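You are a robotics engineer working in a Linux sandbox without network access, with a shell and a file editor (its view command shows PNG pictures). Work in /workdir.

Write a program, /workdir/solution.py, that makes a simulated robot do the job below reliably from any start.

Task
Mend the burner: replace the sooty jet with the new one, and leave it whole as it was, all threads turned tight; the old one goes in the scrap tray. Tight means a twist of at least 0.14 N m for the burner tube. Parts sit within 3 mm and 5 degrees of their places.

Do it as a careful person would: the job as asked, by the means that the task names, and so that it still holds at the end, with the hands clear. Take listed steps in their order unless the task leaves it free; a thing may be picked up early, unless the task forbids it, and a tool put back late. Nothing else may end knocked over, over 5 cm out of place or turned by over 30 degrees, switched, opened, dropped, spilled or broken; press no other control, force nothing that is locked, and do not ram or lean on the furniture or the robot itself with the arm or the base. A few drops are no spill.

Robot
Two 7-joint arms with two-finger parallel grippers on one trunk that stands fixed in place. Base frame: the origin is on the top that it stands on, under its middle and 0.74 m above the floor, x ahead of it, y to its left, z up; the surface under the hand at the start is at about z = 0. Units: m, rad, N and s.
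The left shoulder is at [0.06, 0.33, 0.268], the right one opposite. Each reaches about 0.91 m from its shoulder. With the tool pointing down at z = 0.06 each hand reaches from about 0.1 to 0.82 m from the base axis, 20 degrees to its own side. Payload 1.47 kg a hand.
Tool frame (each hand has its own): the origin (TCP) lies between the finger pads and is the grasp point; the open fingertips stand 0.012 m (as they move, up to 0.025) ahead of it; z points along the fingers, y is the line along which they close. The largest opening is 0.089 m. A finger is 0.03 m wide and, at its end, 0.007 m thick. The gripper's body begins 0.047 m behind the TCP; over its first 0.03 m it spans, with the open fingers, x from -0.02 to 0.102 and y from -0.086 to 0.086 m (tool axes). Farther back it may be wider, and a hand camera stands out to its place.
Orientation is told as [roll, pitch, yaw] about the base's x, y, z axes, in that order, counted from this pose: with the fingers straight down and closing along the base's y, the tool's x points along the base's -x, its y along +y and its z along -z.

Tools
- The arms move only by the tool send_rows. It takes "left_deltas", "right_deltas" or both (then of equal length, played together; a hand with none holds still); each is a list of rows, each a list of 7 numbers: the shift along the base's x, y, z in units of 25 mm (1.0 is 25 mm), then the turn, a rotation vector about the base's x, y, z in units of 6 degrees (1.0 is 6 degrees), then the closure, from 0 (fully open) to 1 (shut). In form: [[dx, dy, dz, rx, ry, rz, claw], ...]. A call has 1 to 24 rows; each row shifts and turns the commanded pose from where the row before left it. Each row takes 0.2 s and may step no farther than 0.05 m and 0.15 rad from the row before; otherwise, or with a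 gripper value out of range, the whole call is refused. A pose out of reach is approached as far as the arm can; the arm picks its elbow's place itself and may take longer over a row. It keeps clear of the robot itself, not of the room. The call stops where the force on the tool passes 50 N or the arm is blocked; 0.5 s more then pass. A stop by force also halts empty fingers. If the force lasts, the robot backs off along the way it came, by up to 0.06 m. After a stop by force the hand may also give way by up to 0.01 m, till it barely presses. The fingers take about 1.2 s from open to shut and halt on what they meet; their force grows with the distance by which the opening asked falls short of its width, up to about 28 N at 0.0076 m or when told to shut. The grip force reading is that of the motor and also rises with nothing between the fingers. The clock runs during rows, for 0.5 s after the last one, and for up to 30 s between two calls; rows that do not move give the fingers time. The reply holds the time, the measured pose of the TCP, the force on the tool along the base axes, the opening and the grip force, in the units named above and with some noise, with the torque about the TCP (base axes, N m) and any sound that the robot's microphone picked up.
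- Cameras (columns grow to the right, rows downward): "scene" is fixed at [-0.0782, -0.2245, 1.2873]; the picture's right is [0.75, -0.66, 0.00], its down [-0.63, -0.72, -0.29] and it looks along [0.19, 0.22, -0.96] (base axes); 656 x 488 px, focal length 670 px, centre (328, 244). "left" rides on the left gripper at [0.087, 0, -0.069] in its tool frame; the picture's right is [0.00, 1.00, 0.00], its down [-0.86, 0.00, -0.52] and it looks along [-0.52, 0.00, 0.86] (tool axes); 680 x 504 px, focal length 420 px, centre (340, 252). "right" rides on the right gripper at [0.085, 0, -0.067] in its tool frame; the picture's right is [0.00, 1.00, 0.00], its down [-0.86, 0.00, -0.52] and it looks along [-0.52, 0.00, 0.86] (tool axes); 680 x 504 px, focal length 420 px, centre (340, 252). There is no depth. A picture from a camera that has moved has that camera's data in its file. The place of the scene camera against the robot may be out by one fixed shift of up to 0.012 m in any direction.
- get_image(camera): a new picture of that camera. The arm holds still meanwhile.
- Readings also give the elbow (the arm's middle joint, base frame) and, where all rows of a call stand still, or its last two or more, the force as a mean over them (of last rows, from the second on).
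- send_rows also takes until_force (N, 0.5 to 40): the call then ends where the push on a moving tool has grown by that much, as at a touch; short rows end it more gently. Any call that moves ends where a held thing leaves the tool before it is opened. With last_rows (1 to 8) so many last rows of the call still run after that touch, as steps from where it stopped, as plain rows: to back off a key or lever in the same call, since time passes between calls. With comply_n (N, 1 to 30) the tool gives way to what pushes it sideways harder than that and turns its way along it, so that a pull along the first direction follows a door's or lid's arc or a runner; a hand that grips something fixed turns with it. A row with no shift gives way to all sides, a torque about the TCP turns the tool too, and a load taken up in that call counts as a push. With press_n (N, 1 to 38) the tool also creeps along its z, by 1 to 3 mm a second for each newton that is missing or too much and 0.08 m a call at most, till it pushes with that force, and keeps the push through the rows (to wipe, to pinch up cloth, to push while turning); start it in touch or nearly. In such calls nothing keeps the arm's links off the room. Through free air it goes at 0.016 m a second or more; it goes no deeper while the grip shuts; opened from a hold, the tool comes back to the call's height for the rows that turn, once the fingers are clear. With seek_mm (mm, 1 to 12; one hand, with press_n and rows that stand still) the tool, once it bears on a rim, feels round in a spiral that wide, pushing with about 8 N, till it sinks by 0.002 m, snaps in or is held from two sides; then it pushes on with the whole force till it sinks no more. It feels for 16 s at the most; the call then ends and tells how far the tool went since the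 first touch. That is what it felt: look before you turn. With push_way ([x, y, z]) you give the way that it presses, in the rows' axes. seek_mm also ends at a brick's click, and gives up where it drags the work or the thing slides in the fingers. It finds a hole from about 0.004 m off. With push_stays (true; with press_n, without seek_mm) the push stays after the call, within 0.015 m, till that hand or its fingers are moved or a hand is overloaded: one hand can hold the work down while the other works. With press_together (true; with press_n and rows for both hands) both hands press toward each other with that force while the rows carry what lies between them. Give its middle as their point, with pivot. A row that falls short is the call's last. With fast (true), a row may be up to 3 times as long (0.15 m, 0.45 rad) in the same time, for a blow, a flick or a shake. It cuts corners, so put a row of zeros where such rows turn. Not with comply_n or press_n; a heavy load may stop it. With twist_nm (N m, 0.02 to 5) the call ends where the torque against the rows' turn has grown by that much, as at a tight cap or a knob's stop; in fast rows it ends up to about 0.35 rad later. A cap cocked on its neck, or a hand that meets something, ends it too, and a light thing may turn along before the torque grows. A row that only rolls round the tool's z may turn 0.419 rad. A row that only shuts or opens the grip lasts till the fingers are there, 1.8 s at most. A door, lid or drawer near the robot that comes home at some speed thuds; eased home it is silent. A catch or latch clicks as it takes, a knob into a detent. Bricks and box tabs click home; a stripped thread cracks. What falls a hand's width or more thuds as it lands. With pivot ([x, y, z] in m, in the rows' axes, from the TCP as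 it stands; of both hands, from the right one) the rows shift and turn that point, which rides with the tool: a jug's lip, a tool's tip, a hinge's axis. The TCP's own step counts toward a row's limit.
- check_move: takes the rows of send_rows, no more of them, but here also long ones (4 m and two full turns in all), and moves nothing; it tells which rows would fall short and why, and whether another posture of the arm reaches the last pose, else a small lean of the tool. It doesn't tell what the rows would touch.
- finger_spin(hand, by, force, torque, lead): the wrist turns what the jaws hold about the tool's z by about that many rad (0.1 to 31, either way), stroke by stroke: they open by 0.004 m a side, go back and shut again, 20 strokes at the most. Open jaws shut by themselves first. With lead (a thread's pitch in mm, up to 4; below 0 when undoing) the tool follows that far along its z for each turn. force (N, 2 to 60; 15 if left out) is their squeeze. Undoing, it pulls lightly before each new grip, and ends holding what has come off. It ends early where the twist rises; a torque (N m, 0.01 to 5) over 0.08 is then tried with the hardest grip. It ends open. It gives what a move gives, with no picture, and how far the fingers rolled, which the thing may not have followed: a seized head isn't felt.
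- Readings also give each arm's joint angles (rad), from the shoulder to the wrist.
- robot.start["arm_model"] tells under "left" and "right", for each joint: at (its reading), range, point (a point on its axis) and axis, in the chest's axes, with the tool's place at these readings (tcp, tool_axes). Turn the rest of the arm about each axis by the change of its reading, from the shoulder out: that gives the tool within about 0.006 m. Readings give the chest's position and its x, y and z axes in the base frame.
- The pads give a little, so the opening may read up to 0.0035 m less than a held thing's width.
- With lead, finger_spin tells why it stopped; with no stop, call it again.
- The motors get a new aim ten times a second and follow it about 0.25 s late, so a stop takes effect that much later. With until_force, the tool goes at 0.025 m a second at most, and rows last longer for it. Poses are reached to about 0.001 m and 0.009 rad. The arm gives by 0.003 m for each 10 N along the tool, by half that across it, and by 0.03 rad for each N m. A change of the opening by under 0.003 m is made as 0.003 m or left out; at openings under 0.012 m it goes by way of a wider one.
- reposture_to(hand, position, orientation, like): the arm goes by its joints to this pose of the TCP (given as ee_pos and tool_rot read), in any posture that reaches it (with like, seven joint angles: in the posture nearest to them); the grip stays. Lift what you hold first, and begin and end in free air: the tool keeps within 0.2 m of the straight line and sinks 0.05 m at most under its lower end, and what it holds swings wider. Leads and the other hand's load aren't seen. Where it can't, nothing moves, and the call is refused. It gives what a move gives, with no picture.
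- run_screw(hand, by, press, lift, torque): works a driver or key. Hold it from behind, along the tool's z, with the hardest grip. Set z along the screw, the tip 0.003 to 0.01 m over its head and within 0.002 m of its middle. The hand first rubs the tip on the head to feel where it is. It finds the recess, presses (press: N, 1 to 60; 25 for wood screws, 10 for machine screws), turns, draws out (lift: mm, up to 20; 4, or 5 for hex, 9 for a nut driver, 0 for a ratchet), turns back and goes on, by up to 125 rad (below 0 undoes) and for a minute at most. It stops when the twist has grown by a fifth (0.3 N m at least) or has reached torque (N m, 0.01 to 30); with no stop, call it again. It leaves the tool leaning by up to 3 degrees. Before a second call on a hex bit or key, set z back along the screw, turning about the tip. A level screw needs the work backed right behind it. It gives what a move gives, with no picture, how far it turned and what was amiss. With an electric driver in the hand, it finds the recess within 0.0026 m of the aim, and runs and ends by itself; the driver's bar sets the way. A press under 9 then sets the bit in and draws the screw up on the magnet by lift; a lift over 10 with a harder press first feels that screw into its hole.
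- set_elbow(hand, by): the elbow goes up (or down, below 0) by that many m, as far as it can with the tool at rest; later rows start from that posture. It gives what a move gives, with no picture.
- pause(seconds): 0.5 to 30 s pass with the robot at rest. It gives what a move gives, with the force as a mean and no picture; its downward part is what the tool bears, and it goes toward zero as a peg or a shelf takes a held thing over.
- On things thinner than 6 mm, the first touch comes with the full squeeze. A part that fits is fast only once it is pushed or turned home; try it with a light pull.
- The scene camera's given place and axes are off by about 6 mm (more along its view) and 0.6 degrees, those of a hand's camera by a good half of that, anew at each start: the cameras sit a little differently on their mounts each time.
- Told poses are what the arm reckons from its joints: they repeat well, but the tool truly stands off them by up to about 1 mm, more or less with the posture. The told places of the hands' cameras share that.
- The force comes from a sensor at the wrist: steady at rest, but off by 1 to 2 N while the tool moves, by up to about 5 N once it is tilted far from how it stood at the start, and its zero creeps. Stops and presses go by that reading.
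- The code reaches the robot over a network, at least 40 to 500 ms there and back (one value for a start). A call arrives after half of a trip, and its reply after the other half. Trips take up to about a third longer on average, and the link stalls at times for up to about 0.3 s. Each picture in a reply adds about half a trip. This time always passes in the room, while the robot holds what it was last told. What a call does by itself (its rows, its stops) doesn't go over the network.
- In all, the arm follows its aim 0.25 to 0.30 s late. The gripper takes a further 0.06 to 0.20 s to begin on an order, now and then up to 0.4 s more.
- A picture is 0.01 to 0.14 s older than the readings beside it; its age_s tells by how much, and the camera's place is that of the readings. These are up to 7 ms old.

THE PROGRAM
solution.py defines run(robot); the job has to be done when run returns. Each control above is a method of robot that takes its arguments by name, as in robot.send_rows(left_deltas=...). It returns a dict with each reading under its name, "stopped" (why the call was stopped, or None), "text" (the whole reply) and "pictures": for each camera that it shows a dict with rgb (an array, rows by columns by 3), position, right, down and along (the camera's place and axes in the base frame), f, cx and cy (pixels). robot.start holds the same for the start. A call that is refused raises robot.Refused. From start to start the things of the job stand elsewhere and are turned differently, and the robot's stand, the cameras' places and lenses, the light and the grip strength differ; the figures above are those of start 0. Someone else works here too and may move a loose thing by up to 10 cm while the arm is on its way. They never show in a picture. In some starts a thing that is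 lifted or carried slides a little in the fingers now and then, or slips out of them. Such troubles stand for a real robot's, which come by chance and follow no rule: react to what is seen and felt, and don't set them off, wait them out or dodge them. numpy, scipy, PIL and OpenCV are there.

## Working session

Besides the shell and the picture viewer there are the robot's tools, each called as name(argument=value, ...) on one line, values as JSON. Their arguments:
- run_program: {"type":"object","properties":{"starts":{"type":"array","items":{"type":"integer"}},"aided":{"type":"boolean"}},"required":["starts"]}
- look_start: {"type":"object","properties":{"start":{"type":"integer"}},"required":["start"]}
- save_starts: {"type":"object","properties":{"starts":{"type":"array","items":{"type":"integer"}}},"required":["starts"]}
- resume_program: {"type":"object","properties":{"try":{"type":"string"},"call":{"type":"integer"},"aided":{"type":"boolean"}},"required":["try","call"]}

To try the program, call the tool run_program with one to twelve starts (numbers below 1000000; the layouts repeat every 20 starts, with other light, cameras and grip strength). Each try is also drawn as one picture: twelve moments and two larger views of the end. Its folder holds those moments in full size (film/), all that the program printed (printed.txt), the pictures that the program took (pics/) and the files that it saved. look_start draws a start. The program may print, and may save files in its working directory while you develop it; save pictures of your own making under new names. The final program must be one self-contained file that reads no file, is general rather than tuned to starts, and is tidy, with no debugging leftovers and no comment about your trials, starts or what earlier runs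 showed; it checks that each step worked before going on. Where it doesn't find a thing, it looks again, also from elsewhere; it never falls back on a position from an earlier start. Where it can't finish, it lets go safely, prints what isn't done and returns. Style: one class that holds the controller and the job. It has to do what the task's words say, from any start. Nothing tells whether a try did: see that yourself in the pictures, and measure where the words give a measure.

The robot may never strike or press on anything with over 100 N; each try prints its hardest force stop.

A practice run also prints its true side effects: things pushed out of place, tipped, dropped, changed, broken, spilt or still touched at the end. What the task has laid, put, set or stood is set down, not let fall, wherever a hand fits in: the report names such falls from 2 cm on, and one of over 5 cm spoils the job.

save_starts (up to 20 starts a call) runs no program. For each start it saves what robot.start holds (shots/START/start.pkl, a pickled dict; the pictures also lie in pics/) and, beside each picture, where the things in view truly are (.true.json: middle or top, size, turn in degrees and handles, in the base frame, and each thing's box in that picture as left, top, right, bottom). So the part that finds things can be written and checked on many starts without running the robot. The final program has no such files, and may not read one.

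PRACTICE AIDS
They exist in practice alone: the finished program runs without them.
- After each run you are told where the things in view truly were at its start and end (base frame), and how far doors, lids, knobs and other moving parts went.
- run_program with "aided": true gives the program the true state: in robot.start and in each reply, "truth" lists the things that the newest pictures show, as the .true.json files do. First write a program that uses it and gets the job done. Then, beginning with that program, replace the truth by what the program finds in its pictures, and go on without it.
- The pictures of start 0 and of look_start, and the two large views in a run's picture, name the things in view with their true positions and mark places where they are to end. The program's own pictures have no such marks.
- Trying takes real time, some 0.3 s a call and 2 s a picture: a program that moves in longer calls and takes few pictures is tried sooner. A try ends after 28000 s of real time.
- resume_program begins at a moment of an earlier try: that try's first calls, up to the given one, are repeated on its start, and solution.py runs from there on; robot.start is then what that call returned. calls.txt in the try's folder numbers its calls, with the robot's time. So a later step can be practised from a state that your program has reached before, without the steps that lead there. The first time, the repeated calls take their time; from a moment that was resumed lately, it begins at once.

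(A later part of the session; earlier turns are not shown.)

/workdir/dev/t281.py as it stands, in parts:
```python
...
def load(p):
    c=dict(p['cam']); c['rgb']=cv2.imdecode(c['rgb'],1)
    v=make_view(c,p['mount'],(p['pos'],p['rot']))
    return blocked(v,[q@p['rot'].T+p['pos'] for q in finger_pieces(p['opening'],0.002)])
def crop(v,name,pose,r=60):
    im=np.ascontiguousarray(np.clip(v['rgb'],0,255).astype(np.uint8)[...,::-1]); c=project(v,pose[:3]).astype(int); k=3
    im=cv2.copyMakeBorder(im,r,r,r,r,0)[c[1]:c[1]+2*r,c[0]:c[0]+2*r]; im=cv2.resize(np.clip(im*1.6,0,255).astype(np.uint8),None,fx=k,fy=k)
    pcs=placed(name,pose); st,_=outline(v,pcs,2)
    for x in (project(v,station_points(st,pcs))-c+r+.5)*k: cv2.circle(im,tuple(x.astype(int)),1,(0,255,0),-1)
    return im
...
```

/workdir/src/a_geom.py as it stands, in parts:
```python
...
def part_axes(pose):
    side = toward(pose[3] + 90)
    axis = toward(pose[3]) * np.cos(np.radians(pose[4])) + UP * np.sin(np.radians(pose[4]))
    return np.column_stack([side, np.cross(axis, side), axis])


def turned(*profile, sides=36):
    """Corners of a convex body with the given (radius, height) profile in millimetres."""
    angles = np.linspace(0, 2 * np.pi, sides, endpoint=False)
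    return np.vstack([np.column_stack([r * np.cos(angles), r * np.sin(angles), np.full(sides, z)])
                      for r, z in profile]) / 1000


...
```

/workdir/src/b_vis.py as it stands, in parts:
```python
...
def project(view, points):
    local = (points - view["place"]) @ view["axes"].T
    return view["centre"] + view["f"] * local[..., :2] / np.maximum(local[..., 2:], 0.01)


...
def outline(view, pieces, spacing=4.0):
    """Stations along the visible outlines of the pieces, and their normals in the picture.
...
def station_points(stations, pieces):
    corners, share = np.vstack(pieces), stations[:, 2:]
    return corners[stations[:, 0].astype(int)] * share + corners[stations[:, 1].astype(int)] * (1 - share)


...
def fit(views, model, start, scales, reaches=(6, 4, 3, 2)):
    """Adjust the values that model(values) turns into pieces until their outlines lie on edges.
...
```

```bash
cd /workdir && n=$(grep -n "dropped h" runs/086_start292/log.txt | head -1 | cut -d: -f1); sed -n "$n,\$p" runs/086_start292/log.txt | grep -v " pic \| n[0-9]* {'fast" | cut -c1-230 | tail -75
```

```text
 229.0 #! dropped h 0.056 far 0.009 v 0.005
 229.0 #! dropped
 233.9 r n1  p=[308.4 110.  225.3] r=[  0.1   9.9 -30.2] F=[-0.5, 0.1, -0.4] Tz=0.01 op=88.8 q=[ 12  10  48 109   3  64 -92] el=550 
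 237.8 # seat tube [335.7  94.  110.7   0.   90. ] q=0.16 err [-1.3 84.  94.7] y-73 t92
 237.8 # askew tube [349.4 107.7 109.4  41.3  58.4] q=0.25 err [12.4 97.7 93.4] y-73 t92
 264.4 # confirm shield [ 320.4 -109.8   51.   100.5   90. ] q=0.58 err [ 0.4 -0.8  0. ] y-140 t0
 264.4 # likely tube [337.   9.  16.  17.   0.] 0.66; [294. 254.  16.  90.   0.] 0.30; [290. 254.  19.  89.   0.] 0.30;
 276.1 r n8  p=[309.7  25.  126.8] r=[ -0.5  10.  -29.9] F=[-0.3, 0.1, -0.6] Tz=0.0 op=88.8 q=[  23    3   28  131   11   48 -107] el=558 
 281.2 r n12  p=[352.6  37.4 127.4] r=[  -0.4   10.1 -120.3] F=[0.1, 0.1, -0.1] Tz=0.02 op=88.8 q=[ 25   3  25 135   2  32 -10] el=559 
 282.4 r n1  p=[352.3  36.  126. ] r=[   0.1   10.2 -119.5] F=[0.1, 0.1, -0.2] Tz=0.02 op=88.8 q=[ 25   3  25 136   1  32 -11] el=559 
 282.4 # find tube [337.3   9.1  15.5  17.8   0. ] q=0.62 err [ 0.3 -0.9 -0.5] y-73 t92
 287.6 r n9  p=[330.7   6.8  77.8] r=[   0.    45.  -161.7] F=[0.3, 0.4, -0.7] Tz=-0.05 op=45.9 q=[  16    3   41  149 -109   30  140] el=558 
 287.6 # confirm tube [337.7   8.6  15.5  17.4   0. ] q=0.57 err [ 0.7 -1.4 -0.5] y-73 t92
 289.7 r n1  p=[331.5   6.2  63.6] r=[   0.1   45.1 -162.2] F=[0.1, 0.1, 0.0] Tz=0.0 op=45.9 q=[  17    7   41  149 -111   33  142] el=554 
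 291.5 r n7 {'until_force': 3.0} p=[331.8   5.7  52.8] r=[   0.    45.1 -162.2] F=[0.0, -0.3, 0.6] Tz=-0.04 op=45.9 q=[  17   10   41  149 -114   35  144] el=550 stopped in row 4 (right hand): the force on the tool changed by as m
 291.5 #! the fingers met something on the way down to the tube
 294.8 r n9  p=[ 330.6 -177.2  349.5] r=[  0.3  45.1 176.5] F=[0.2, -0.1, -0.2] Tz=-0.04 op=45.9 q=[ 43 -61   6 156 -34  58  63] el=456 
 297.5 r n0 {'hand': 'right', 'position': [0.33, -0.36, 0.33], 'orientation': [0.0, 0.0, -3.141592653589793], 'like': [-0.1, -0.5, 0.0, 2.25, 0.0, 1.45, 0.0]} p=[ 330.4 -360.6  330.1] r=[  -0.1    0.2 -180. ] F=[0.1, 0.3, -0.3] Tz
 303.9 r n1  p=[459.3 189.8 329.7] r=[   0.2   19.8 -160. ] F=[0.2, 0.5, -0.3] Tz=-0.02 op=88.8 q=[ 26  29  44  74 -35  72  51] el=506 
 325.8 # confirm shield [ 320.5 -109.4   51.   100.5   90. ] q=0.59 err [ 0.5 -0.4  0. ] y-140 t0
 325.8 # likely tube [337.   9.  16.  17.   0.] 0.65; [293. 253.  16.  92.   0.] 0.28; [267. 227.  19. 181.   0.] 0.28;
 337.3 r n8  p=[311.   23.8 126.1] r=[ -0.5  10.  -30.3] F=[-0.1, 0.4, 0.1] Tz=0.03 op=88.8 q=[  -1    5   52  131    8   48 -104] el=557 
 339.2 r n1  p=[309.2  26.1 126.1] r=[ -0.1  10.2 -29.7] F=[0.0, 0.3, -0.2] Tz=0.02 op=88.8 q=[  -1    5   52  132    9   47 -105] el=557 
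 344.1 r n12  p=[351.9  38.5 126. ] r=[  -0.1   10.  -120. ] F=[-0.1, 0.1, -0.3] Tz=0.01 op=88.8 q=[  6   4  45 135  -2  32  -8] el=558 
 345.2 r n1  p=[353.3  35.8 127. ] r=[   0.4   10.2 -119.8] F=[-0.2, 0.4, -0.4] Tz=0.01 op=88.8 q=[  6   3  45 136  -2  32  -8] el=559 
 345.2 # find tube [337.5   9.   15.5  17.8   0. ] q=0.64 err [ 0.5 -1.  -0.5] y-73 t92
 350.2 r n9  p=[331.4   6.3  78.2] r=[   0.2   45.2 -162.2] F=[0.1, 0.4, -0.4] Tz=-0.02 op=45.9 q=[-35 -43  99 160 -16 -17  77] el=476 
 352.8 r n0 {'hand': 'right', 'by': 0.0731900932845418} p=[331.6   7.2  78.7] r=[   0.1   45.1 -162.1] F=[0.1, 0.5, -0.4] Tz=-0.04 op=45.5 q=[-59 -26 139 152  67 -27  -1] el=514 right hand out of reach, approached as far as the ar
 352.8 # confirm tube [337.7   8.4  15.5  17.4   0. ] q=0.57 err [ 0.7 -1.6 -0.5] y-73 t92
 354.7 r n1  p=[331.1   5.8  63.7] r=[   0.1   45.2 -162.8] F=[-0.4, 0.1, -0.7] Tz=-0.02 op=45.9 q=[-62 -29 142 153  62 -28   6] el=505 
 356.5 r n7 {'until_force': 3.0} p=[330.9   6.6  53.6] r=[  -0.1   45.2 -162.8] F=[-0.4, 0.4, -0.1] Tz=-0.03 op=45.9 q=[-65 -30 144 153  58 -29  11] el=500 stopped in row 4 (right hand): the force on the tool changed by as much as
 356.5 #! the fingers met something on the way down to the tube
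 360.0 r n10  p=[ 329.8 -176.6  349.6] r=[  0.   44.9 176.2] F=[-0.2, 0.1, -0.7] Tz=-0.02 op=45.9 q=[-60  38 145 139 115 -87 -72] el=525 
 365.9 r n0 {'hand': 'right', 'position': [0.33, -0.36, 0.33], 'orientation': [0.0, 0.0, -3.141592653589793], 'like': [-0.1, -0.5, 0.0, 2.25, 0.0, 1.45, 0.0]} p=[ 329.8 -360.   330.6] r=[ -0.2   0.3 179.8] F=[-0.1, 0.2, -0.5] Tz=0
 372.3 r n1  p=[460.3 190.5 329.3] r=[   0.4   19.8 -159.7] F=[-0.1, 0.4, -0.7] Tz=0.0 op=88.4 q=[ 26  29  43  74 -35  72  51] el=505 
 393.4 # confirm shield [ 319.7 -109.6   51.    99.    90. ] q=0.59 err [-0.3 -0.6  0. ] y-140 t0
 393.4 # likely tube [337.   9.  16.  17.   0.] 0.66; [293. 254.  16. 268.   0.] 0.31; [290. 253.  19.  89.   0.] 0.30;
 405.4 r n8  p=[310.1  23.9 125.5] r=[  0.3  10.  -29.9] F=[-0.3, -0.1, -0.4] Tz=0.0 op=88.4 q=[  -1    4   52  132    9   47 -106] el=558 
 407.2 r n1  p=[309.6  26.1 126.4] r=[ -0.2   9.8 -30. ] F=[-0.4, 0.3, -0.4] Tz=0.02 op=88.4 q=[   0    5   52  132    8   47 -104] el=558 
 412.2 r n12  p=[352.5  37.8 126.4] r=[  -0.4    9.8 -120.3] F=[-0.6, 0.4, -0.3] Tz=0.0 op=88.4 q=[  6   4  45 135  -1  33  -8] el=558 
 413.4 r n1  p=[353.4  36.4 126.6] r=[   0.1   10.1 -120.1] F=[-0.3, 0.3, -0.2] Tz=0.01 op=88.4 q=[  6   3  45 136  -2  32  -8] el=558 
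 413.4 # find tube [337.4   9.2  15.5  17.7   0. ] q=0.62 err [ 0.4 -0.8 -0.5] y-73 t92
 418.7 r n9  p=[331.5   6.7  78.2] r=[   0.3   45.3 -162. ] F=[-0.4, 0.0, -0.1] Tz=0.0 op=45.5 q=[-35 -44  99 160 -16 -17  77] el=475 
 421.3 r n0 {'hand': 'right', 'by': 0.07427587714369772} p=[331.3   7.   78.6] r=[   0.2   45.3 -162. ] F=[-0.2, 0.8, -0.2] Tz=-0.08 op=45.5 q=[-62 -25 142 152  67 -28  -2] el=516 right hand out of reach, approached as far as the 
 421.3 # confirm tube [337.5   8.6  15.5  17.4   0. ] q=0.55 err [ 0.5 -1.4 -0.5] y-73 t92
 423.2 r n1  p=[330.8   6.3  64.2] r=[   0.    44.9 -162.6] F=[-0.2, 0.8, -0.3] Tz=-0.07 op=45.5 q=[-64 -28 144 152  63 -29   4] el=508 
 424.9 r n7 {'until_force': 3.0} p=[331.3   6.2  53.8] r=[  -0.1   44.8 -162.7] F=[-1.0, 0.1, 0.2] Tz=-0.03 op=45.5 q=[-67 -29 146 153  59 -30   9] el=502 stopped in row 4 (right hand): the force on the tool changed by as much as 
 424.9 #! the fingers met something on the way down to the tube
 428.2 r n9  p=[ 330.6 -177.   349.4] r=[  0.5  44.7 176.5] F=[-0.1, 0.8, -0.7] Tz=-0.1 op=45.5 q=[-59  38 145 138 115 -87 -72] el=525 
 433.4 r n0 {'hand': 'right', 'position': [0.33, -0.36, 0.33], 'orientation': [0.0, 0.0, -3.141592653589793], 'like': [-0.1, -0.5, 0.0, 2.25, 0.0, 1.45, 0.0]} p=[ 329.6 -360.7  329.3] r=[  -0.3    0.  -179.8] F=[-0.3, 0.5, -0.3] T
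 439.6 r n1  p=[460.6 190.5 330.5] r=[   0.3   20.1 -160.2] F=[-0.2, 0.4, -0.3] Tz=-0.01 op=88.8 q=[ 26  29  44  74 -36  72  51] el=505 
 463.4 # confirm shield [ 321.  -109.1   51.   100.5   90. ] q=0.59 err [ 1.  -0.1  0. ] y-140 t0
 463.4 # likely tube [337.   9.  16.  17.   0.] 0.65; [293. 255.  16. 268.   0.] 0.30; [290. 254.  19.  89.   0.] 0.30;
 473.9 r n9  p=[320.5  37.5 126.5] r=[ -0.4   9.9 -60. ] F=[-0.3, 0.3, -0.5] Tz=0.01 op=88.8 q=[-14   6  66 133   5  41 -72] el=557 
 475.1 r n1  p=[322.5  35.9 126.1] r=[ -0.2   9.9 -60.1] F=[-0.4, 0.3, -0.3] Tz=0.0 op=88.8 q=[-15   6  66 133   6  41 -73] el=557 
 480.8 r n12  p=[365.6  23.9 126.6] r=[   0.    10.1 -150.1] F=[-0.1, 0.4, -0.3] Tz=-0.01 op=88.8 q=[ -5   4  55 135 -12  34  30] el=558 
 481.9 r n1  p=[363.6  24.4 126.1] r=[  -0.1   10.1 -150.1] F=[-0.4, 0.0, -0.4] Tz=0.0 op=88.8 q=[ -5   4  56 135 -12  33  30] el=558 
 481.9 # find tube [337.1   8.9  15.5  17.5   0. ] q=0.60 err [ 0.1 -1.1 -0.5] y-73 t92
 487.6 r n6  p=[330.    6.8  78.1] r=[   0.1   45.3 -162.4] F=[-0.5, 0.6, -0.4] Tz=-0.08 op=45.5 q=[-35 -50  92 157 -48 -19 106] el=456 
 490.4 r n0 {'hand': 'right', 'by': 0.09361029413468437} p=[330.4   6.7  78.1] r=[   0.2   45.  -162.4] F=[-0.2, 0.4, -0.1] Tz=-0.06 op=45.5 q=[-50 -30 130 154  62 -22   7] el=507 right hand out of reach, approached as far as the 
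 490.4 # confirm tube [337.6   8.4  15.5  17.4   0. ] q=0.58 err [ 0.6 -1.6 -0.5] y-73 t92
 492.3 r n1  p=[330.8   6.3  64.2] r=[   0.3   45.  -162.4] F=[-0.5, 0.5, 0.0] Tz=-0.06 op=45.5 q=[-55 -31 135 154  57 -25  12] el=501 
 494.5 r n7 {'until_force': 3.0} p=[330.9   5.6  41.8] r=[   0.2   44.9 -162.4] F=[-0.6, -0.3, -0.2] Tz=-0.05 op=45.5 q=[-62 -34 141 154  50 -28  20] el=489 stopped in row 6 (right hand): the force on the tool changed by as much a
 494.5 #! the fingers met something on the way down to the tube
```

View /workdir/runs/086_start292/film.png

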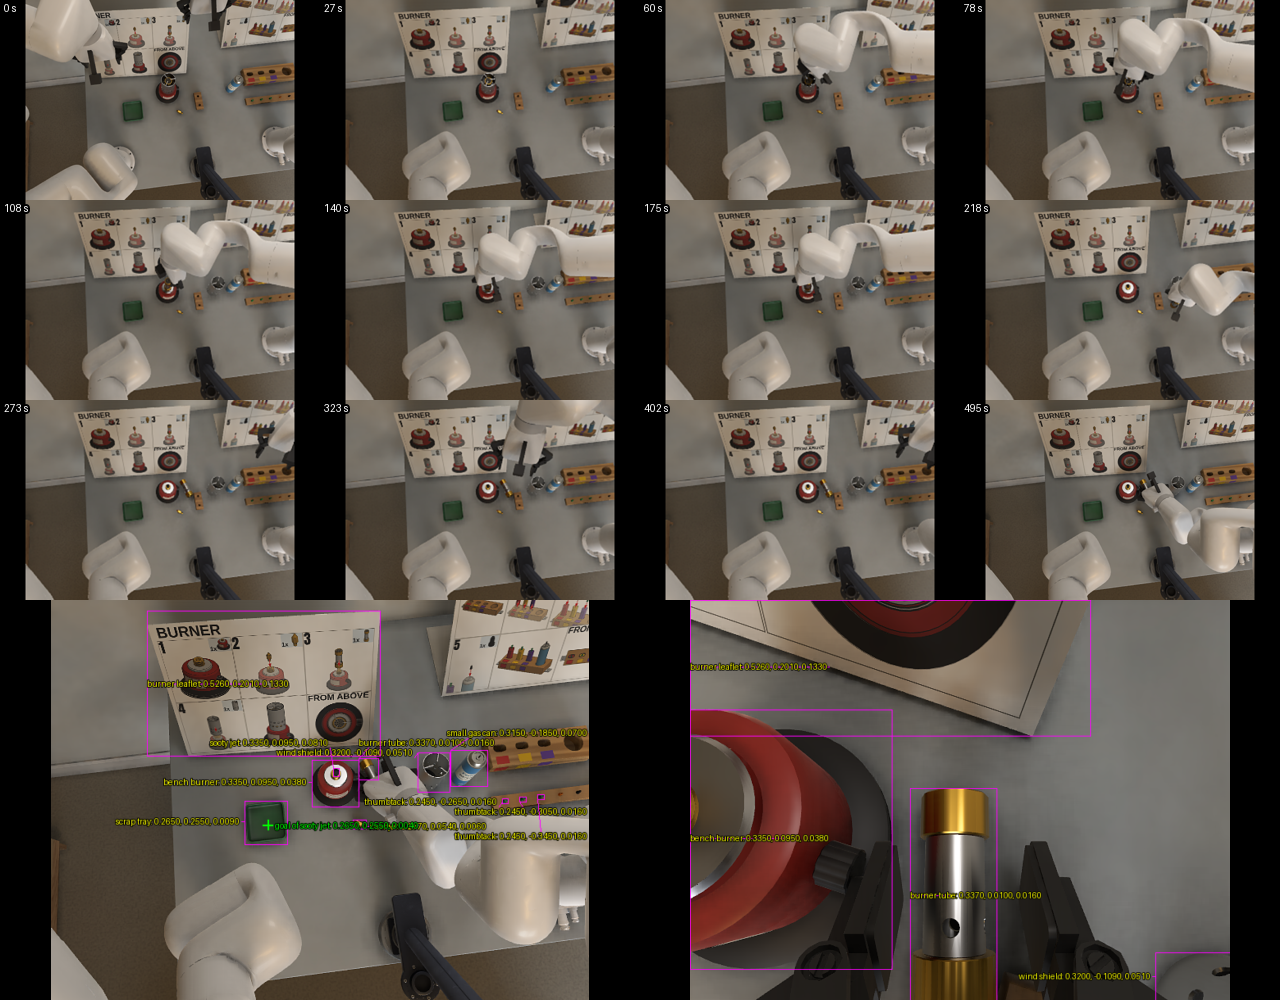

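```bash
cd /workdir && python -c "
from PIL import Image
W=Image.new('RGB',(1280,1200))
for i,n in enumerate((265,271,266)): W.paste(Image.open(f'runs/086_start{n}/film.png').crop((0,600,1280,1000)),(0,400*i))
W.save('/tmp/v.png')
"; grep -v " pic \| n[0-9]* {'fast" runs/086_start265/log.txt | cut -c1-200 | tail -14;  grep -v " pic \| n[0-9]* {'fast" runs/086_start271/log.txt | cut -c1-200 | tail -22; cat src/c_room.py
```

```text
 394.1 r n0 {'hand': 'right', 'by': 0.04122756304252757} p=[220.7 -60.2 329.7] r=[   0.    20.1 -110.2] F=[-0.3, 0.2, 0.3] Tz=-0.01 op=88.8 q=[-99  53 163 146 -14  66   2] el=486 
 404.8 r n0 {'hand': 'right', 'by': 0.044811233005557234} p=[ 300.5 -219.4  330.4] r=[  0.   19.7 -29.9] F=[-0.2, -0.1, -0.1] Tz=0.0 op=88.8 q=[-132   35  154  128    2   95 -122] el=535 
 404.8 # confirm shield [200.5  99.3  51.   30.   90. ] q=0.54 err [ 0.5 -0.7  0. ] y-90 t0
 404.8 # likely tube [292. -10.  16. 122.   0.] 0.58; [234.   8.  19. 287.   0.] 0.27;
 415.1 r n8  p=[274.9  17.  126.5] r=[ -0.2  10.1 -60.1] F=[0.0, 0.2, -0.2] Tz=0.0 op=88.8 q=[-96   6 151 142  10  39 -73] el=564 
 415.9 r n1  p=[276.   18.2 126.5] r=[ -0.2  10.1 -60.1] F=[0.1, -0.1, -0.2] Tz=0.01 op=88.8 q=[-96   6 150 142  10  39 -73] el=564 
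 420.4 r n16  p=[324.2  -9.3 126.1] r=[ -0.1   9.9 179.7] F=[0.0, 0.5, -0.1] Tz=-0.02 op=88.8 q=[-97   6 150 142 -18  38  67] el=564 
 421.2 r n1  p=[323.  -10.5 126. ] r=[  -0.1    9.9 -179.6] F=[0.1, 0.2, -0.2] Tz=-0.01 op=88.8 q=[-97   6 150 143 -18  38  67] el=564 
 421.2 # find tube [292.3  -9.3  15.5 120.9   0. ] q=0.53 err [ 1.3 -1.3 -0.5] y32 t92
 425.7 r n10  p=[299.1 -32.7  76. ] r=[ -0.1 -15.2 123.1] F=[0.0, 0.0, -0.3] Tz=0.01 op=46.0 q=[-92   3 138 149  25  32  81] el=562 
 425.7 # confirm tube [291.9  -8.8  15.5 123.    0. ] q=0.65 err [ 0.9 -0.8 -0.5] y32 t92
 427.6 r n1  p=[299.2 -31.3  61.7] r=[ -0.1 -15.2 123.2] F=[0.0, 0.2, 0.1] Tz=0.01 op=46.0 q=[-91  -1 138 149  32  31  76] el=560 
 428.9 r n7 {'until_force': 3.0} p=[298.9 -31.3  52.8] r=[ -0.2 -15.2 123.2] F=[-0.1, 0.1, 0.0] Tz=-0.01 op=46.0 q=[-90  -3 138 148  36  30  73] el=558 stopped in row 4 (right hand): the force on the 
 428.9 #! the fingers met something on the way down to the tube
 850.4 r n1  p=[399.5 -48.3 126.2] r=[  0.3   9.9 -29.6] F=[-0.8, 0.0, 1.0] Tz=-0.01 op=88.7 q=[-108   -7  143  128   17   52 -126] el=554 
 856.7 r n24  p=[418.2 -65.9 158. ] r=[   0.4   29.8 -179.7] F=[-0.8, 0.7, 0.4] Tz=-0.04 op=88.7 q=[-112   10  153  146  -53   30   84] el=565 
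 857.5 r n1  p=[417.9 -66.  130.3] r=[   0.4   29.8 -179.7] F=[-0.9, 0.2, 0.4] Tz=0.0 op=88.7 q=[-112    6  151  147  -57   25   89] el=564 
 858.3 r n1  p=[418.2 -64.3 130.4] r=[   0.    30.2 -179.9] F=[-0.6, 0.2, 0.7] Tz=0.0 op=88.7 q=[-112    6  151  146  -58   25   90] el=564 
 858.3 # find tube [426.4 -63.1  15.5 270.2   0. ] q=0.37 err [-0.6  0.9 -0.5] y-161 t92
 862.3 r n9  p=[242.4 213.1 129.6] r=[  0.1   9.9 149.9] F=[-0.9, 0.6, 1.0] Tz=0.01 op=88.7 q=[-79 -31 149  97   7  59  99] el=497 
 866.8 r n15  p=[230.5 256.5 129.4] r=[   0.    10.  -120.2] F=[-0.7, 1.0, 0.8] Tz=-0.03 op=88.7 q=[-82 -29 153 101  14  44   6] el=502 
 867.6 r n1  p=[230.9 255.2 129.4] r=[  -0.1   10.1 -119.7] F=[-0.5, 0.7, 0.7] Tz=-0.02 op=88.7 q=[-83 -28 153 102  14  43   5] el=503 
 867.6 # find tube [220.8 231.   18.5 178.7   0. ] q=0.26 err [-206.2  295.     2.5] y-161 t92
 871.1 r n6  p=[266.1 220.5 125.6] r=[  -0.2   10.  -149.8] F=[-0.3, 0.2, 0.8] Tz=0.0 op=88.7 q=[-77 -28 144 105  14  44  32] el=506 
 872.0 r n1  p=[266.1 220.9 127.6] r=[   0.3   10.1 -150.2] F=[-0.7, 0.4, 0.8] Tz=-0.02 op=88.7 q=[-76 -28 144 105  14  45  33] el=506 
 875.7 r n12  p=[254.3 178.  127.1] r=[  0.3  10.  119.8] F=[-0.6, 0.6, 0.6] Tz=0.03 op=88.7 q=[-65 -37 126  99  24  66 115] el=482 
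 875.7 # find tube [240.9 203.3  18.5  89.1   0. ] q=0.29 err [-186.1  267.3    2.5] y-161 t92
 879.4 r n11  p=[459.3 190.4 330.7] r=[   0.3   20.  -159.9] F=[-0.4, 0.2, 0.6] Tz=-0.01 op=88.7 q=[-92 -29 135  75  11  66  27] el=505 
 898.0 r n0 {'hand': 'right', 'by': 0.05481123300555724} p=[ 299.9 -220.   330.2] r=[  0.   20.1 -30.1] F=[-0.5, 0.3, 1.0] Tz=-0.01 op=88.7 q=[-130   36  153  128    1   95 -122] el=533 
 898.0 # confirm shield [220.5 -20.5  51.    4.5  90. ] q=0.55 err [0.5 0.5 0. ] y-115 t0
 898.0 # likely tube [427. -65.  16.  88.   0.] 0.45; [287.   5.  16. 194.   0.] 0.15; [239. 205.  16.  89.   0.] 0.26; [215. 178.  19.   1.   0.] 0.28;
 908.0 r n10  p=[399.5 -49.6 127. ] r=[ -0.1  10.1 -29.9] F=[-0.5, 0.2, 1.0] Tz=0.0 op=88.7 q=[-109   -7  144  128   17   53 -126] el=554 
 912.6 r n17  p=[427.3 -63.4 199.4] r=[  -0.3   29.9 -119.9] F=[-0.5, 0.5, 0.7] Tz=-0.07 op=88.7 q=[-117   17  150  148   15   21  -41] el=561 
 912.6 # find tube [427.8 -65.5  15.5  90.    0. ] q=0.39 err [ 0.8 -1.5 -0.5] y-161 t92
 916.9 r n11  p=[ 329.8 -361.2  330.9] r=[ -0.4   0.3 180. ] F=[-0.9, 0.3, 0.5] Tz=0.0 op=88.7 q=[-142   49  152  134  -21   91   19] el=494 
 916.9 #! neither hand gets at the tube


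# ---------------------------------------------------------------------------------------------
# The table and what stands on it

CELL = 0.005
ROOM_CORNER = np.array([-0.10, -0.45, 0.0])
ROOM_CELLS = np.stack(np.meshgrid(np.arange(170), np.arange(200), [0], indexing="ij"), -1)[:, :, 0]
GROUND = ROOM_CORNER + CELL * ROOM_CELLS
BY_THE_TRUNK = (GROUND[..., 0] < 0.075) & (np.abs(GROUND[..., 1]) < 0.085)
BY_THE_RIGHT_ARM = np.linalg.norm(GROUND[..., :2] - SHOULDERS["right"], axis=2) < 0.13
LEVELS = 60

# Hue, its spread, and least saturation of the parts that have a colour; the old jet is merely dark.
COLOURS = {"burner": (3, 14, 0.35), "tray": (127, 25, 0.2), "new jet": (42, 10, 0.3), "tube": (42, 10, 0.3)}


def table_colour(views):
    return np.median(np.vstack([view["rgb"][::8, ::8][view["open"][::8, ::8] > 0] for view in views]), axis=0)


def colour_mask(view, grey, name):
    hsv = cv2.cvtColor((view["rgb"] / grey).astype(np.float32), cv2.COLOR_RGB2HSV)
    if name == "old jet":
        return (hsv[..., 2] < 0.45) * ((hsv[..., 1] < 0.2) | (np.abs(wrap(hsv[..., 0] - 20)) < 50)) * view["open"]
    hue, spread, least = COLOURS[name]
    return (np.clip(2 - 2 * np.abs(wrap(hsv[..., 0] - hue)) / spread, 0, 1)
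            * np.clip((hsv[..., 1] - least) / 0.15, 0, 1) * (hsv[..., 2] > 0.25) * view["open"])


def smooth_regions(view, grey):
    """The smooth regions of a picture that have the table's colour, each with its own number."""
    rough = np.sqrt(sum(cv2.GaussianBlur(slope, (0, 0), 1.0).mean(2) ** 2 for slope in view["slope"]))
    hsv = cv2.cvtColor((view["rgb"] / grey).astype(np.float32), cv2.COLOR_RGB2HSV)
    smooth = (rough < 0.013) & (cv2.blur(hsv[..., 1], (5, 5)) < 0.2) & (view["open"] > 0)
    labels, _ = ndimage.label(ndimage.binary_erosion(smooth, iterations=3))
    kept = [label for label in np.flatnonzero(np.bincount(labels.ravel()) > 0.004 * labels.size)
            if 0.6 < np.median(hsv[..., 2][labels == label]) < 1.3]
    return labels * np.isin(labels, kept)


def bare_table(view, regions, known):
    """The pixels that show bare table: the wide regions, and small ones in front of ground known to be bare."""
    in_front = lookup(regions.astype(np.float32), project(view, GROUND))
    table = [label for label in np.unique(regions)[1:] if (regions == label).mean() > 0.08
             or known[in_front == label].sum() > 0.97 * (in_front == label).sum()]
    return ndimage.binary_dilation(np.isin(regions, table), iterations=5).astype(np.uint8)


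def carve_heights(views, grey):
    """For each cell of the table the height up to which no picture has shown it to be empty."""
    regions = [smooth_regions(view, grey) for view in views]
    heights = np.full(GROUND.shape[:2], LEVELS * CELL)
    for levels in ([0], CELL * np.arange(LEVELS)[::-1]):
        tables = [bare_table(view, found, heights == 0) for view, found in zip(views, regions)]
        for level in levels:
            empty = sum(lookup(table, project(view, GROUND + level * UP)) for view, table in zip(views, tables))
            heights[empty > 0] = level
    return heights


def footprints(parts):
    """The cells of the table that the parts cover, with their shadows."""
    cells = np.zeros(GROUND.shape[:2], np.uint8)
    for name, pose in parts.items():
        corners = (np.vstack(placed(name, pose)) - ROOM_CORNER)[:, [1, 0]] / CELL
        cv2.fillConvexPoly(cells, cv2.convexHull(np.round(corners).astype(np.int32)), 1)
    return ndimage.binary_dilation(cells, np.ones((3, 3)), iterations=2)


def erase_parts(heights, parts):
    """Take the parts out of the map, with the thin strips beside them that no picture has shown."""
    covered = footprints(parts)
    heights[covered] = 0
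    thin = ~ndimage.binary_opening(heights > 0, np.ones((3, 3)))
    heights[thin & (heights < 0.05) & ndimage.binary_dilation(covered, np.ones((3, 3)), iterations=2)] = 0


def add_robot_stand(heights):
    """Enter the robot's trunk, which hides what is close round it, and the feet of its arms."""
    x, y = GROUND[..., 0], GROUND[..., 1]
    heights[BY_THE_TRUNK] = 0
    heights[np.hypot(x, y) < 0.05] = 0.045
    heights[(x < 0.035) & (np.abs(y) < 0.026)] = 0.13
    for shoulder in SHOULDERS.values():
        foot = np.hypot(x - shoulder[0], y - shoulder[1]) < 0.075
        heights[foot] = np.maximum(heights[foot], 0.03)


def peaks(score, count, least):
    """Places of the highest local maxima of a map over the table."""
    tops = np.argwhere((score == ndimage.maximum_filter(score, 7)) & (score > least))
    return [GROUND[i, j] for i, j in sorted(tops, key=lambda top: -score[tuple(top)])[:count]]


def blob_map(views, masks, height, radius):
    """How well the pictures agree that a masked blob of this radius is at each place and height."""
    total, seen = 0.0, 0.0
    for view, mask in zip(views, masks):
        pixels = project(view, GROUND + height * UP)
        size = radius * view["f"] / (view["place"][2] - height)
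        small = cv2.resize(mask.astype(np.float32), None, fx=0.5, fy=0.5, interpolation=cv2.INTER_AREA)
        blob = cv2.GaussianBlur(small, (0, 0), size / 3) - cv2.GaussianBlur(small, (0, 0), size)
        visible = lookup(view["open"], pixels)
        total, seen = total + np.sqrt(np.maximum(lookup(blob, pixels / 2), 0)) * visible, seen + visible
    return total / (seen + 0.5)
```

View /tmp/v.png

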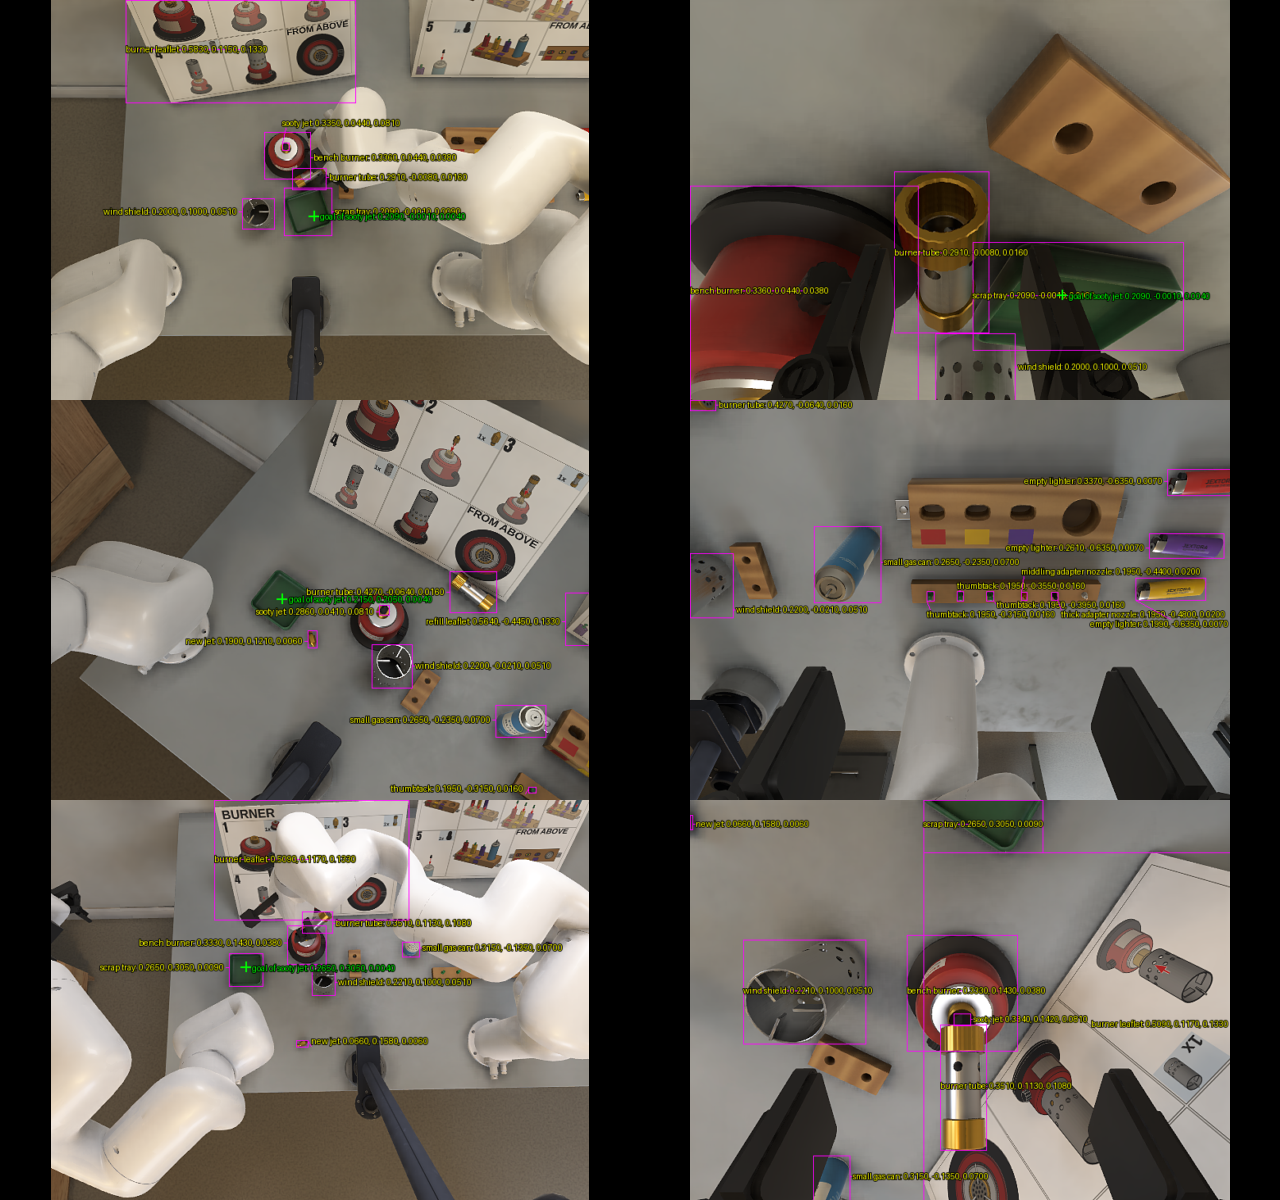

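```bash
cd /workdir && grep -n "confirm burner\|#!" runs/086_start261/log.txt | cut -c1-140 | tail -32; for s in 260 264 269 289; do echo $s; grep "confirm burner\|#! dropped h" runs/086_start$s/log.txt | sed -E 's/.*(y-?[0-9]+) t.*/\1/; s/.*dropped h.*/DROP/' | tr '\n' ' '; echo; done
```

```text
42:  65.0 # confirm burner [333.6  44.2  38.    0.   90. ] q=0.90 err [-1.4 -0.8  0. ] y-90 t0
58:  90.5 # confirm burner [334.   44.8  38.    0.   90. ] q=0.80 err [-1.  -0.2  0. ] y-90 t0
68: 108.2 # confirm burner [334.  44.  38.   0.  90.] q=0.79 err [-1.  0.  0.] y-91 t0
77: 123.7 # confirm burner [333.7  43.9  38.    0.   90. ] q=0.80 err [-1.3 -0.1  0. ] y-91 t0
86: 138.8 # confirm burner [333.7  43.9  38.    0.   90. ] q=0.79 err [-1.3 -0.1  0. ] y-91 t0
95: 153.4 # confirm burner [333.4  44.   38.    0.   90. ] q=0.80 err [-0.6 -0.   0. ] y-91 t0
124: 189.4 # confirm burner [334.1  43.   38.    0.   90. ] q=0.70 err [ 0.1 -1.   0. ] y-91 t0
129: 194.9 #! dropped h 0.035 far 0.000 v 0.000
130: 194.9 #! dropped
139: 207.8 # confirm burner [333.5  43.4  38.    0.   90. ] q=0.79 err [-0.5 -0.6  0. ] y-91 t0
170: 248.4 # confirm burner [334.4  42.7  38.    0.   90. ] q=0.69 err [-0.6 -1.3  0. ] y-89 t0
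174: 252.9 #! dropped h 0.047 far 0.001 v 0.002
175: 252.9 #! dropped
185: 267.0 # confirm burner [333.9  43.3  38.    0.   90. ] q=0.79 err [-1.1  0.3  0. ] y-89 t0
220: 312.5 # confirm burner [326.4  38.2  38.    0.   90. ] q=0.73 err [-0.6 -0.8  0. ] y-19 t0
226: 318.9 #! dropped h 0.026 far 0.000 v 0.000
227: 318.9 #! dropped
236: 332.2 # confirm burner [326.   38.7  38.    0.   90. ] q=0.78 err [-1.  -0.3  0. ] y-19 t0
268: 373.9 # confirm burner [325.1  38.6  38.    0.   90. ] q=0.71 err [-0.9 -0.4  0. ] y-4 t0
273: 379.6 #! dropped h 0.038 far 0.002 v 0.000
274: 379.6 #! dropped
305: 416.7 # confirm burner [324.5  38.4  38.    0.   90. ] q=0.77 err [-1.5 -0.6  0. ] y-4 t0
309: 421.3 #! dropped h 0.026 far 0.002 v 0.000
310: 421.3 #! dropped
260
y-90 y-90 y-89 y-89 y-89 y-90 y-90 DROP y-90 y-85 DROP y-85 y-80 DROP y-80 DROP y-80 y-62 DROP 
264
y-90 y-90 y-90 y-90 y-90 y-90 y-90 DROP y-90 y-85 DROP y-85 DROP y-85 y-80 DROP y-80 DROP y-80 
269
y-90 y-90 y-90 y-90 y-90 y-89 y-89 DROP y-89 y-85 DROP y-85 DROP y-85 y-82 DROP y-82 DROP y-82 
289
y-90 y-90 y-90 y-90 y-90 y-90 y-90 DROP y-90 DROP y-90 y-85 DROP y-85 DROP y-85 DROP y-85 
```

```bash
cd /workdir && sed -n 186,206p runs/086_start261/log.txt | cut -c1-260; echo; sed -n 237,252p runs/086_start261/log.txt | cut -c1-260
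```

```text
 268.4 r n1  p=[333.5  43.3 176.7] r=[ -0.1  -0.1 101.4] F=[-0.5, 0.3, 0.0] Tz=0.0 op=46.4 q=[  8   3  47 124  -3  54 134] el=559 
 270.5 r n7 {'until_force': 3.0} p=[334.2  43.8 142.2] r=[ -0.2  -0.1 101.4] F=[-0.4, 0.2, -0.1] Tz=0.0 op=46.4 q=[  9   7  46 126  -7  49 138] el=554 
 272.1 r n1  p=[334.3  43.9 142.5] r=[ -0.2  -0.1 101.4] F=[-0.2, 0.2, 0.1] Tz=0.01 op=28.8 q=[  9   7  46 126  -7  49 138] el=554 
 273.9 r n5 {'press_n': 10, 'comply_n': 2} p=[334.3  43.9 142.4] r=[ -0.2  -0.1 101.4] F=[-0.7, 0.4, 8.5] Tz=-0.02 op=28.8 q=[  9   7  46 126  -7  49 137] el=554 
 275.3 r n13 {'press_n': 10, 'comply_n': 2, 'twist_nm': 0.3} p=[334.3  43.  139.8] r=[  0.    0.5 140.1] F=[-0.8, 0.7, -0.2] Tz=-0.02 op=28.4 q=[  7   8  48 126  -8  49 100] el=554 stopped in row 3 (right hand): the torque grew by the amount asked; the command
 277.1 r n5 {'press_n': 20, 'comply_n': 2} p=[335.   43.  136.6] r=[  0.    0.2 164.3] F=[-1.3, -0.2, 14.6] Tz=-0.3 op=28.4 q=[  5   9  50 126  -9  48  76] el=553 
 279.8 r n10 {'press_n': 10, 'comply_n': 2, 'twist_nm': 0.3} p=[333.2  42.  126.5] r=[ 0.5 -0.2  6. ] F=[-1.5, -1.0, 8.8] Tz=-0.32 op=28.1 q=[ -19   23   76  127  -29   51 -111] el=533 
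 281.6 r n5 {'press_n': 1, 'comply_n': 2} p=[332.5  41.9 126.4] r=[ 0.6 -0.2  6.6] F=[-1.6, 1.8, 2.4] Tz=0.01 op=28.1 q=[ -19   23   76  127  -29   51 -112] el=533 
 283.0 r n3  p=[332.4  40.5 130.3] r=[-0.6  0.1  6.3] F=[-1.1, -1.6, -2.0] Tz=0.02 op=28.1 q=[ -19   23   76  126  -29   53 -111] el=533 
 284.2 r n0 {'seconds': 0.5} p=[332.4  40.5 130.8] r=[-0.6  0.1  6.3] F=[-0.3, -2.2, -1.6] Tz=0.01 op=28.1 q=[ -19   23   76  126  -28   53 -111] el=534 
 284.2 # weight None None q=1.50 
 285.9 r n4  p=[332.9  41.2 140.8] r=[-0.3  0.   6.3] F=[-0.3, 0.1, -1.4] Tz=0.0 op=28.1 q=[ -21   22   79  125  -27   54 -112] el=536 
 287.1 r n0 {'seconds': 0.5} p=[332.7  41.4 140.6] r=[-0.3  0.1  6.3] F=[-0.4, 0.2, -1.6] Tz=0.0 op=28.1 q=[ -21   22   79  125  -27   54 -112] el=536 
 287.1 # weight None None q=1.50 
 291.1 r n10  p=[188.5 -41.8  82.4] r=[-0.4  0.  31.1] F=[-0.3, 0.3, -0.9] Tz=0.01 op=28.1 q=[ -53   29  114  156  -40   45 -115] el=534 
 292.1 r n1  p=[188.7 -40.7  83. ] r=[ 0.1 -0.5 31.6] F=[-0.3, 0.3, -1.2] Tz=0.0 op=28.1 q=[ -53   30  114  157  -41   44 -115] el=533 
 295.0 r n16 {'until_force': 2.5} p=[189.1 -40.5  58. ] r=[ 0.1 -0.4 31.6] F=[0.0, 0.4, 0.3] Tz=0.0 op=28.1 q=[ -48   24  107  158  -41   37 -116] el=541 stopped in row 11 (right hand): the force on the tool changed by as much as was asked; the commanded pose 
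 296.4 r n1  p=[189.1 -40.6  58. ] r=[ 0.1 -0.4 31.6] F=[-0.1, 0.3, -0.1] Tz=0.0 op=46.1 q=[ -48   24  107  158  -41   37 -116] el=541 
 297.5 r n2  p=[188.  -40.  106.1] r=[ 0.  -0.3 31.6] F=[-0.4, 0.3, -0.4] Tz=0.0 op=46.1 q=[ -55   35  118  155  -41   51 -115] el=523 
 298.5 r n1  p=[189.6 -40.2 105.8] r=[-0.2 -0.2 31.6] F=[-0.4, 0.5, -0.3] Tz=0.0 op=46.1 q=[ -55   35  118  155  -41   51 -115] el=523 
 298.5 pic 31

 333.7 r n1  p=[326.6  38.4 176.2] r=[ -0.1  -0.1 102.1] F=[-0.3, 0.2, -0.1] Tz=0.01 op=46.4 q=[-74  -1 127 125   1  54 131] el=561 
 335.9 r n7 {'until_force': 3.0} p=[326.2  37.9 141.7] r=[ -0.1  -0.1 102.1] F=[-0.5, 0.0, -0.2] Tz=0.01 op=46.4 q=[-73  -6 127 128   6  49 127] el=556 
 337.4 r n1  p=[326.5  38.  141.7] r=[ -0.1  -0.1 102.1] F=[1.0, 0.5, 0.2] Tz=0.0 op=28.4 q=[-73  -6 127 128   6  48 127] el=556 
 339.2 r n5 {'press_n': 10, 'comply_n': 2} p=[326.4  38.  141.7] r=[ -0.1  -0.2 102. ] F=[1.0, -0.3, 8.0] Tz=0.01 op=28.4 q=[-73  -6 127 128   6  48 127] el=556 
 340.5 r n13 {'press_n': 10, 'comply_n': 2, 'twist_nm': 0.3} p=[325.7  38.7 140.6] r=[ -0.2   0.1 121.2] F=[-0.4, 1.7, 0.5] Tz=-0.02 op=28.4 q=[-71  -6 124 128   7  48 108] el=556 stopped in row 3 (right hand): the torque grew by the amount asked; the commande
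 342.3 r n5 {'press_n': 20, 'comply_n': 2} p=[325.5  38.9 140.6] r=[ -0.6  -0.1 146.2] F=[-2.6, 0.0, 19.0] Tz=-0.06 op=28.4 q=[-71  -6 125 129   7  48  83] el=557 
 345.4 r n10 {'press_n': 10, 'comply_n': 2, 'twist_nm': 0.3} p=[324.7  38.1 140.6] r=[0.9 0.  6. ] F=[-1.6, -0.1, 11.7] Tz=-0.03 op=28.4 q=[ -73   -5  127  129    6   48 -137] el=557 
 347.2 r n5 {'press_n': 1, 'comply_n': 2} p=[324.6  37.6 140.7] r=[ 1.1 -0.2  6. ] F=[1.1, 2.4, 1.4] Tz=0.0 op=28.4 q=[ -73   -5  127  129    6   47 -136] el=558 
 348.5 r n3  p=[324.   37.6 144.8] r=[ 0.2 -0.4  6.1] F=[0.8, 2.8, -2.5] Tz=0.01 op=28.4 q=[ -72   -5  126  129    5   48 -135] el=558 
 349.8 r n0 {'seconds': 0.5} p=[324.   37.6 144.9] r=[ 0.2 -0.4  6.1] F=[0.8, 2.6, -2.3] Tz=0.0 op=28.4 q=[ -72   -5  126  129    5   48 -135] el=558 
 349.8 # weight None None q=2.10 
 351.4 r n4  p=[323.3  36.8 155.3] r=[ 0.  -0.2  6.1] F=[-0.3, 0.1, -1.3] Tz=0.01 op=28.4 q=[ -72   -3  126  128    3   51 -134] el=559 
 352.6 r n0 {'seconds': 0.5} p=[323.3  36.8 156. ] r=[ 0.  -0.2  6.1] F=[-0.4, 0.3, -1.3] Tz=0.0 op=28.4 q=[ -72   -3  126  128    3   51 -134] el=559 
 352.6 # weight None None q=1.10 
 356.5 r n9  p=[187.3 -42.6  96.3] r=[-0.3  0.  31.2] F=[-0.3, -0.1, -0.9] Tz=0.0 op=28.4 q=[ -72   23  135  158  -24   42 -127] el=553 
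 357.4 r n1  p=[188.8 -39.6  97.8] r=[ 0.3 -0.6 31.2] F=[-0.7, 0.3, -1.2] Tz=0.0 op=28.4 q=[ -72   23  135  158  -25   41 -127] el=553 
```

```bash
cd /workdir && cat > /tmp/t.py <<'EOF'
import sys; sys.path.insert(0,'dev')
from t281 import *
d=pickle.load(open('runs/086_start264/data.pkl','rb'))
st=pickle.load(open('runs/086_start264/state_look_at_new_jet.pkl','rb'))
V=[]
for p in d['pics'][:14]:
    p=dict(p,mount=st['mount']); V.append(load(p))
b=st['parts']['burner']; print(b)
def knob(v):
    r0,r1,rad,z,a=v
    ax=part_axes([0,0,0,a,0]); return [turned((rad,r0),(rad,r1))@ax.T+[b[0],b[1],z/1000]]
v=np.array([38,53,8.5,35,-90.])
for k in range(2):
    v,q=fit(V,knob,v,[0,3,2,4,3],(4,3,2,2)); print(v,q)
out=[]
for w in V:
    pcs=knob(v); c=project(w,pcs[0].mean(0)).astype(int); r=36;k=4
    if not(0<c[0]<680 and 0<c[1]<504): continue
    im=np.ascontiguousarray(np.clip(w['rgb'],0,255).astype(np.uint8)[...,::-1])
    im=cv2.copyMakeBorder(im,r,r,r,r,0)[c[1]:c[1]+2*r,c[0]:c[0]+2*r]; im=cv2.resize(np.clip(im*2.0,0,255).astype(np.uint8),None,fx=k,fy=k)
    s,_=outline(w,pcs,2)
    for x in (project(w,station_points(s,pcs))-c+r+.5)*k: cv2.circle(im,tuple(x.astype(int)),1,(0,255,0),-1)
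    out.append(im)
while len(out)%4: out.append(0*out[0])
cv2.imwrite('/tmp/v.png',np.vstack([np.hstack(out[i:i+4]) for i in range(0,len(out),4)]))
EOF
python /tmp/t.py
```

```text
[ 0.3  0.   0.   0.  90. ]
[ 38.   52.4   7.7  36.5 -90.3] 0.3170147160432619
[ 38.   49.8   7.7  36.5 -90.4] 0.519018671414203
```

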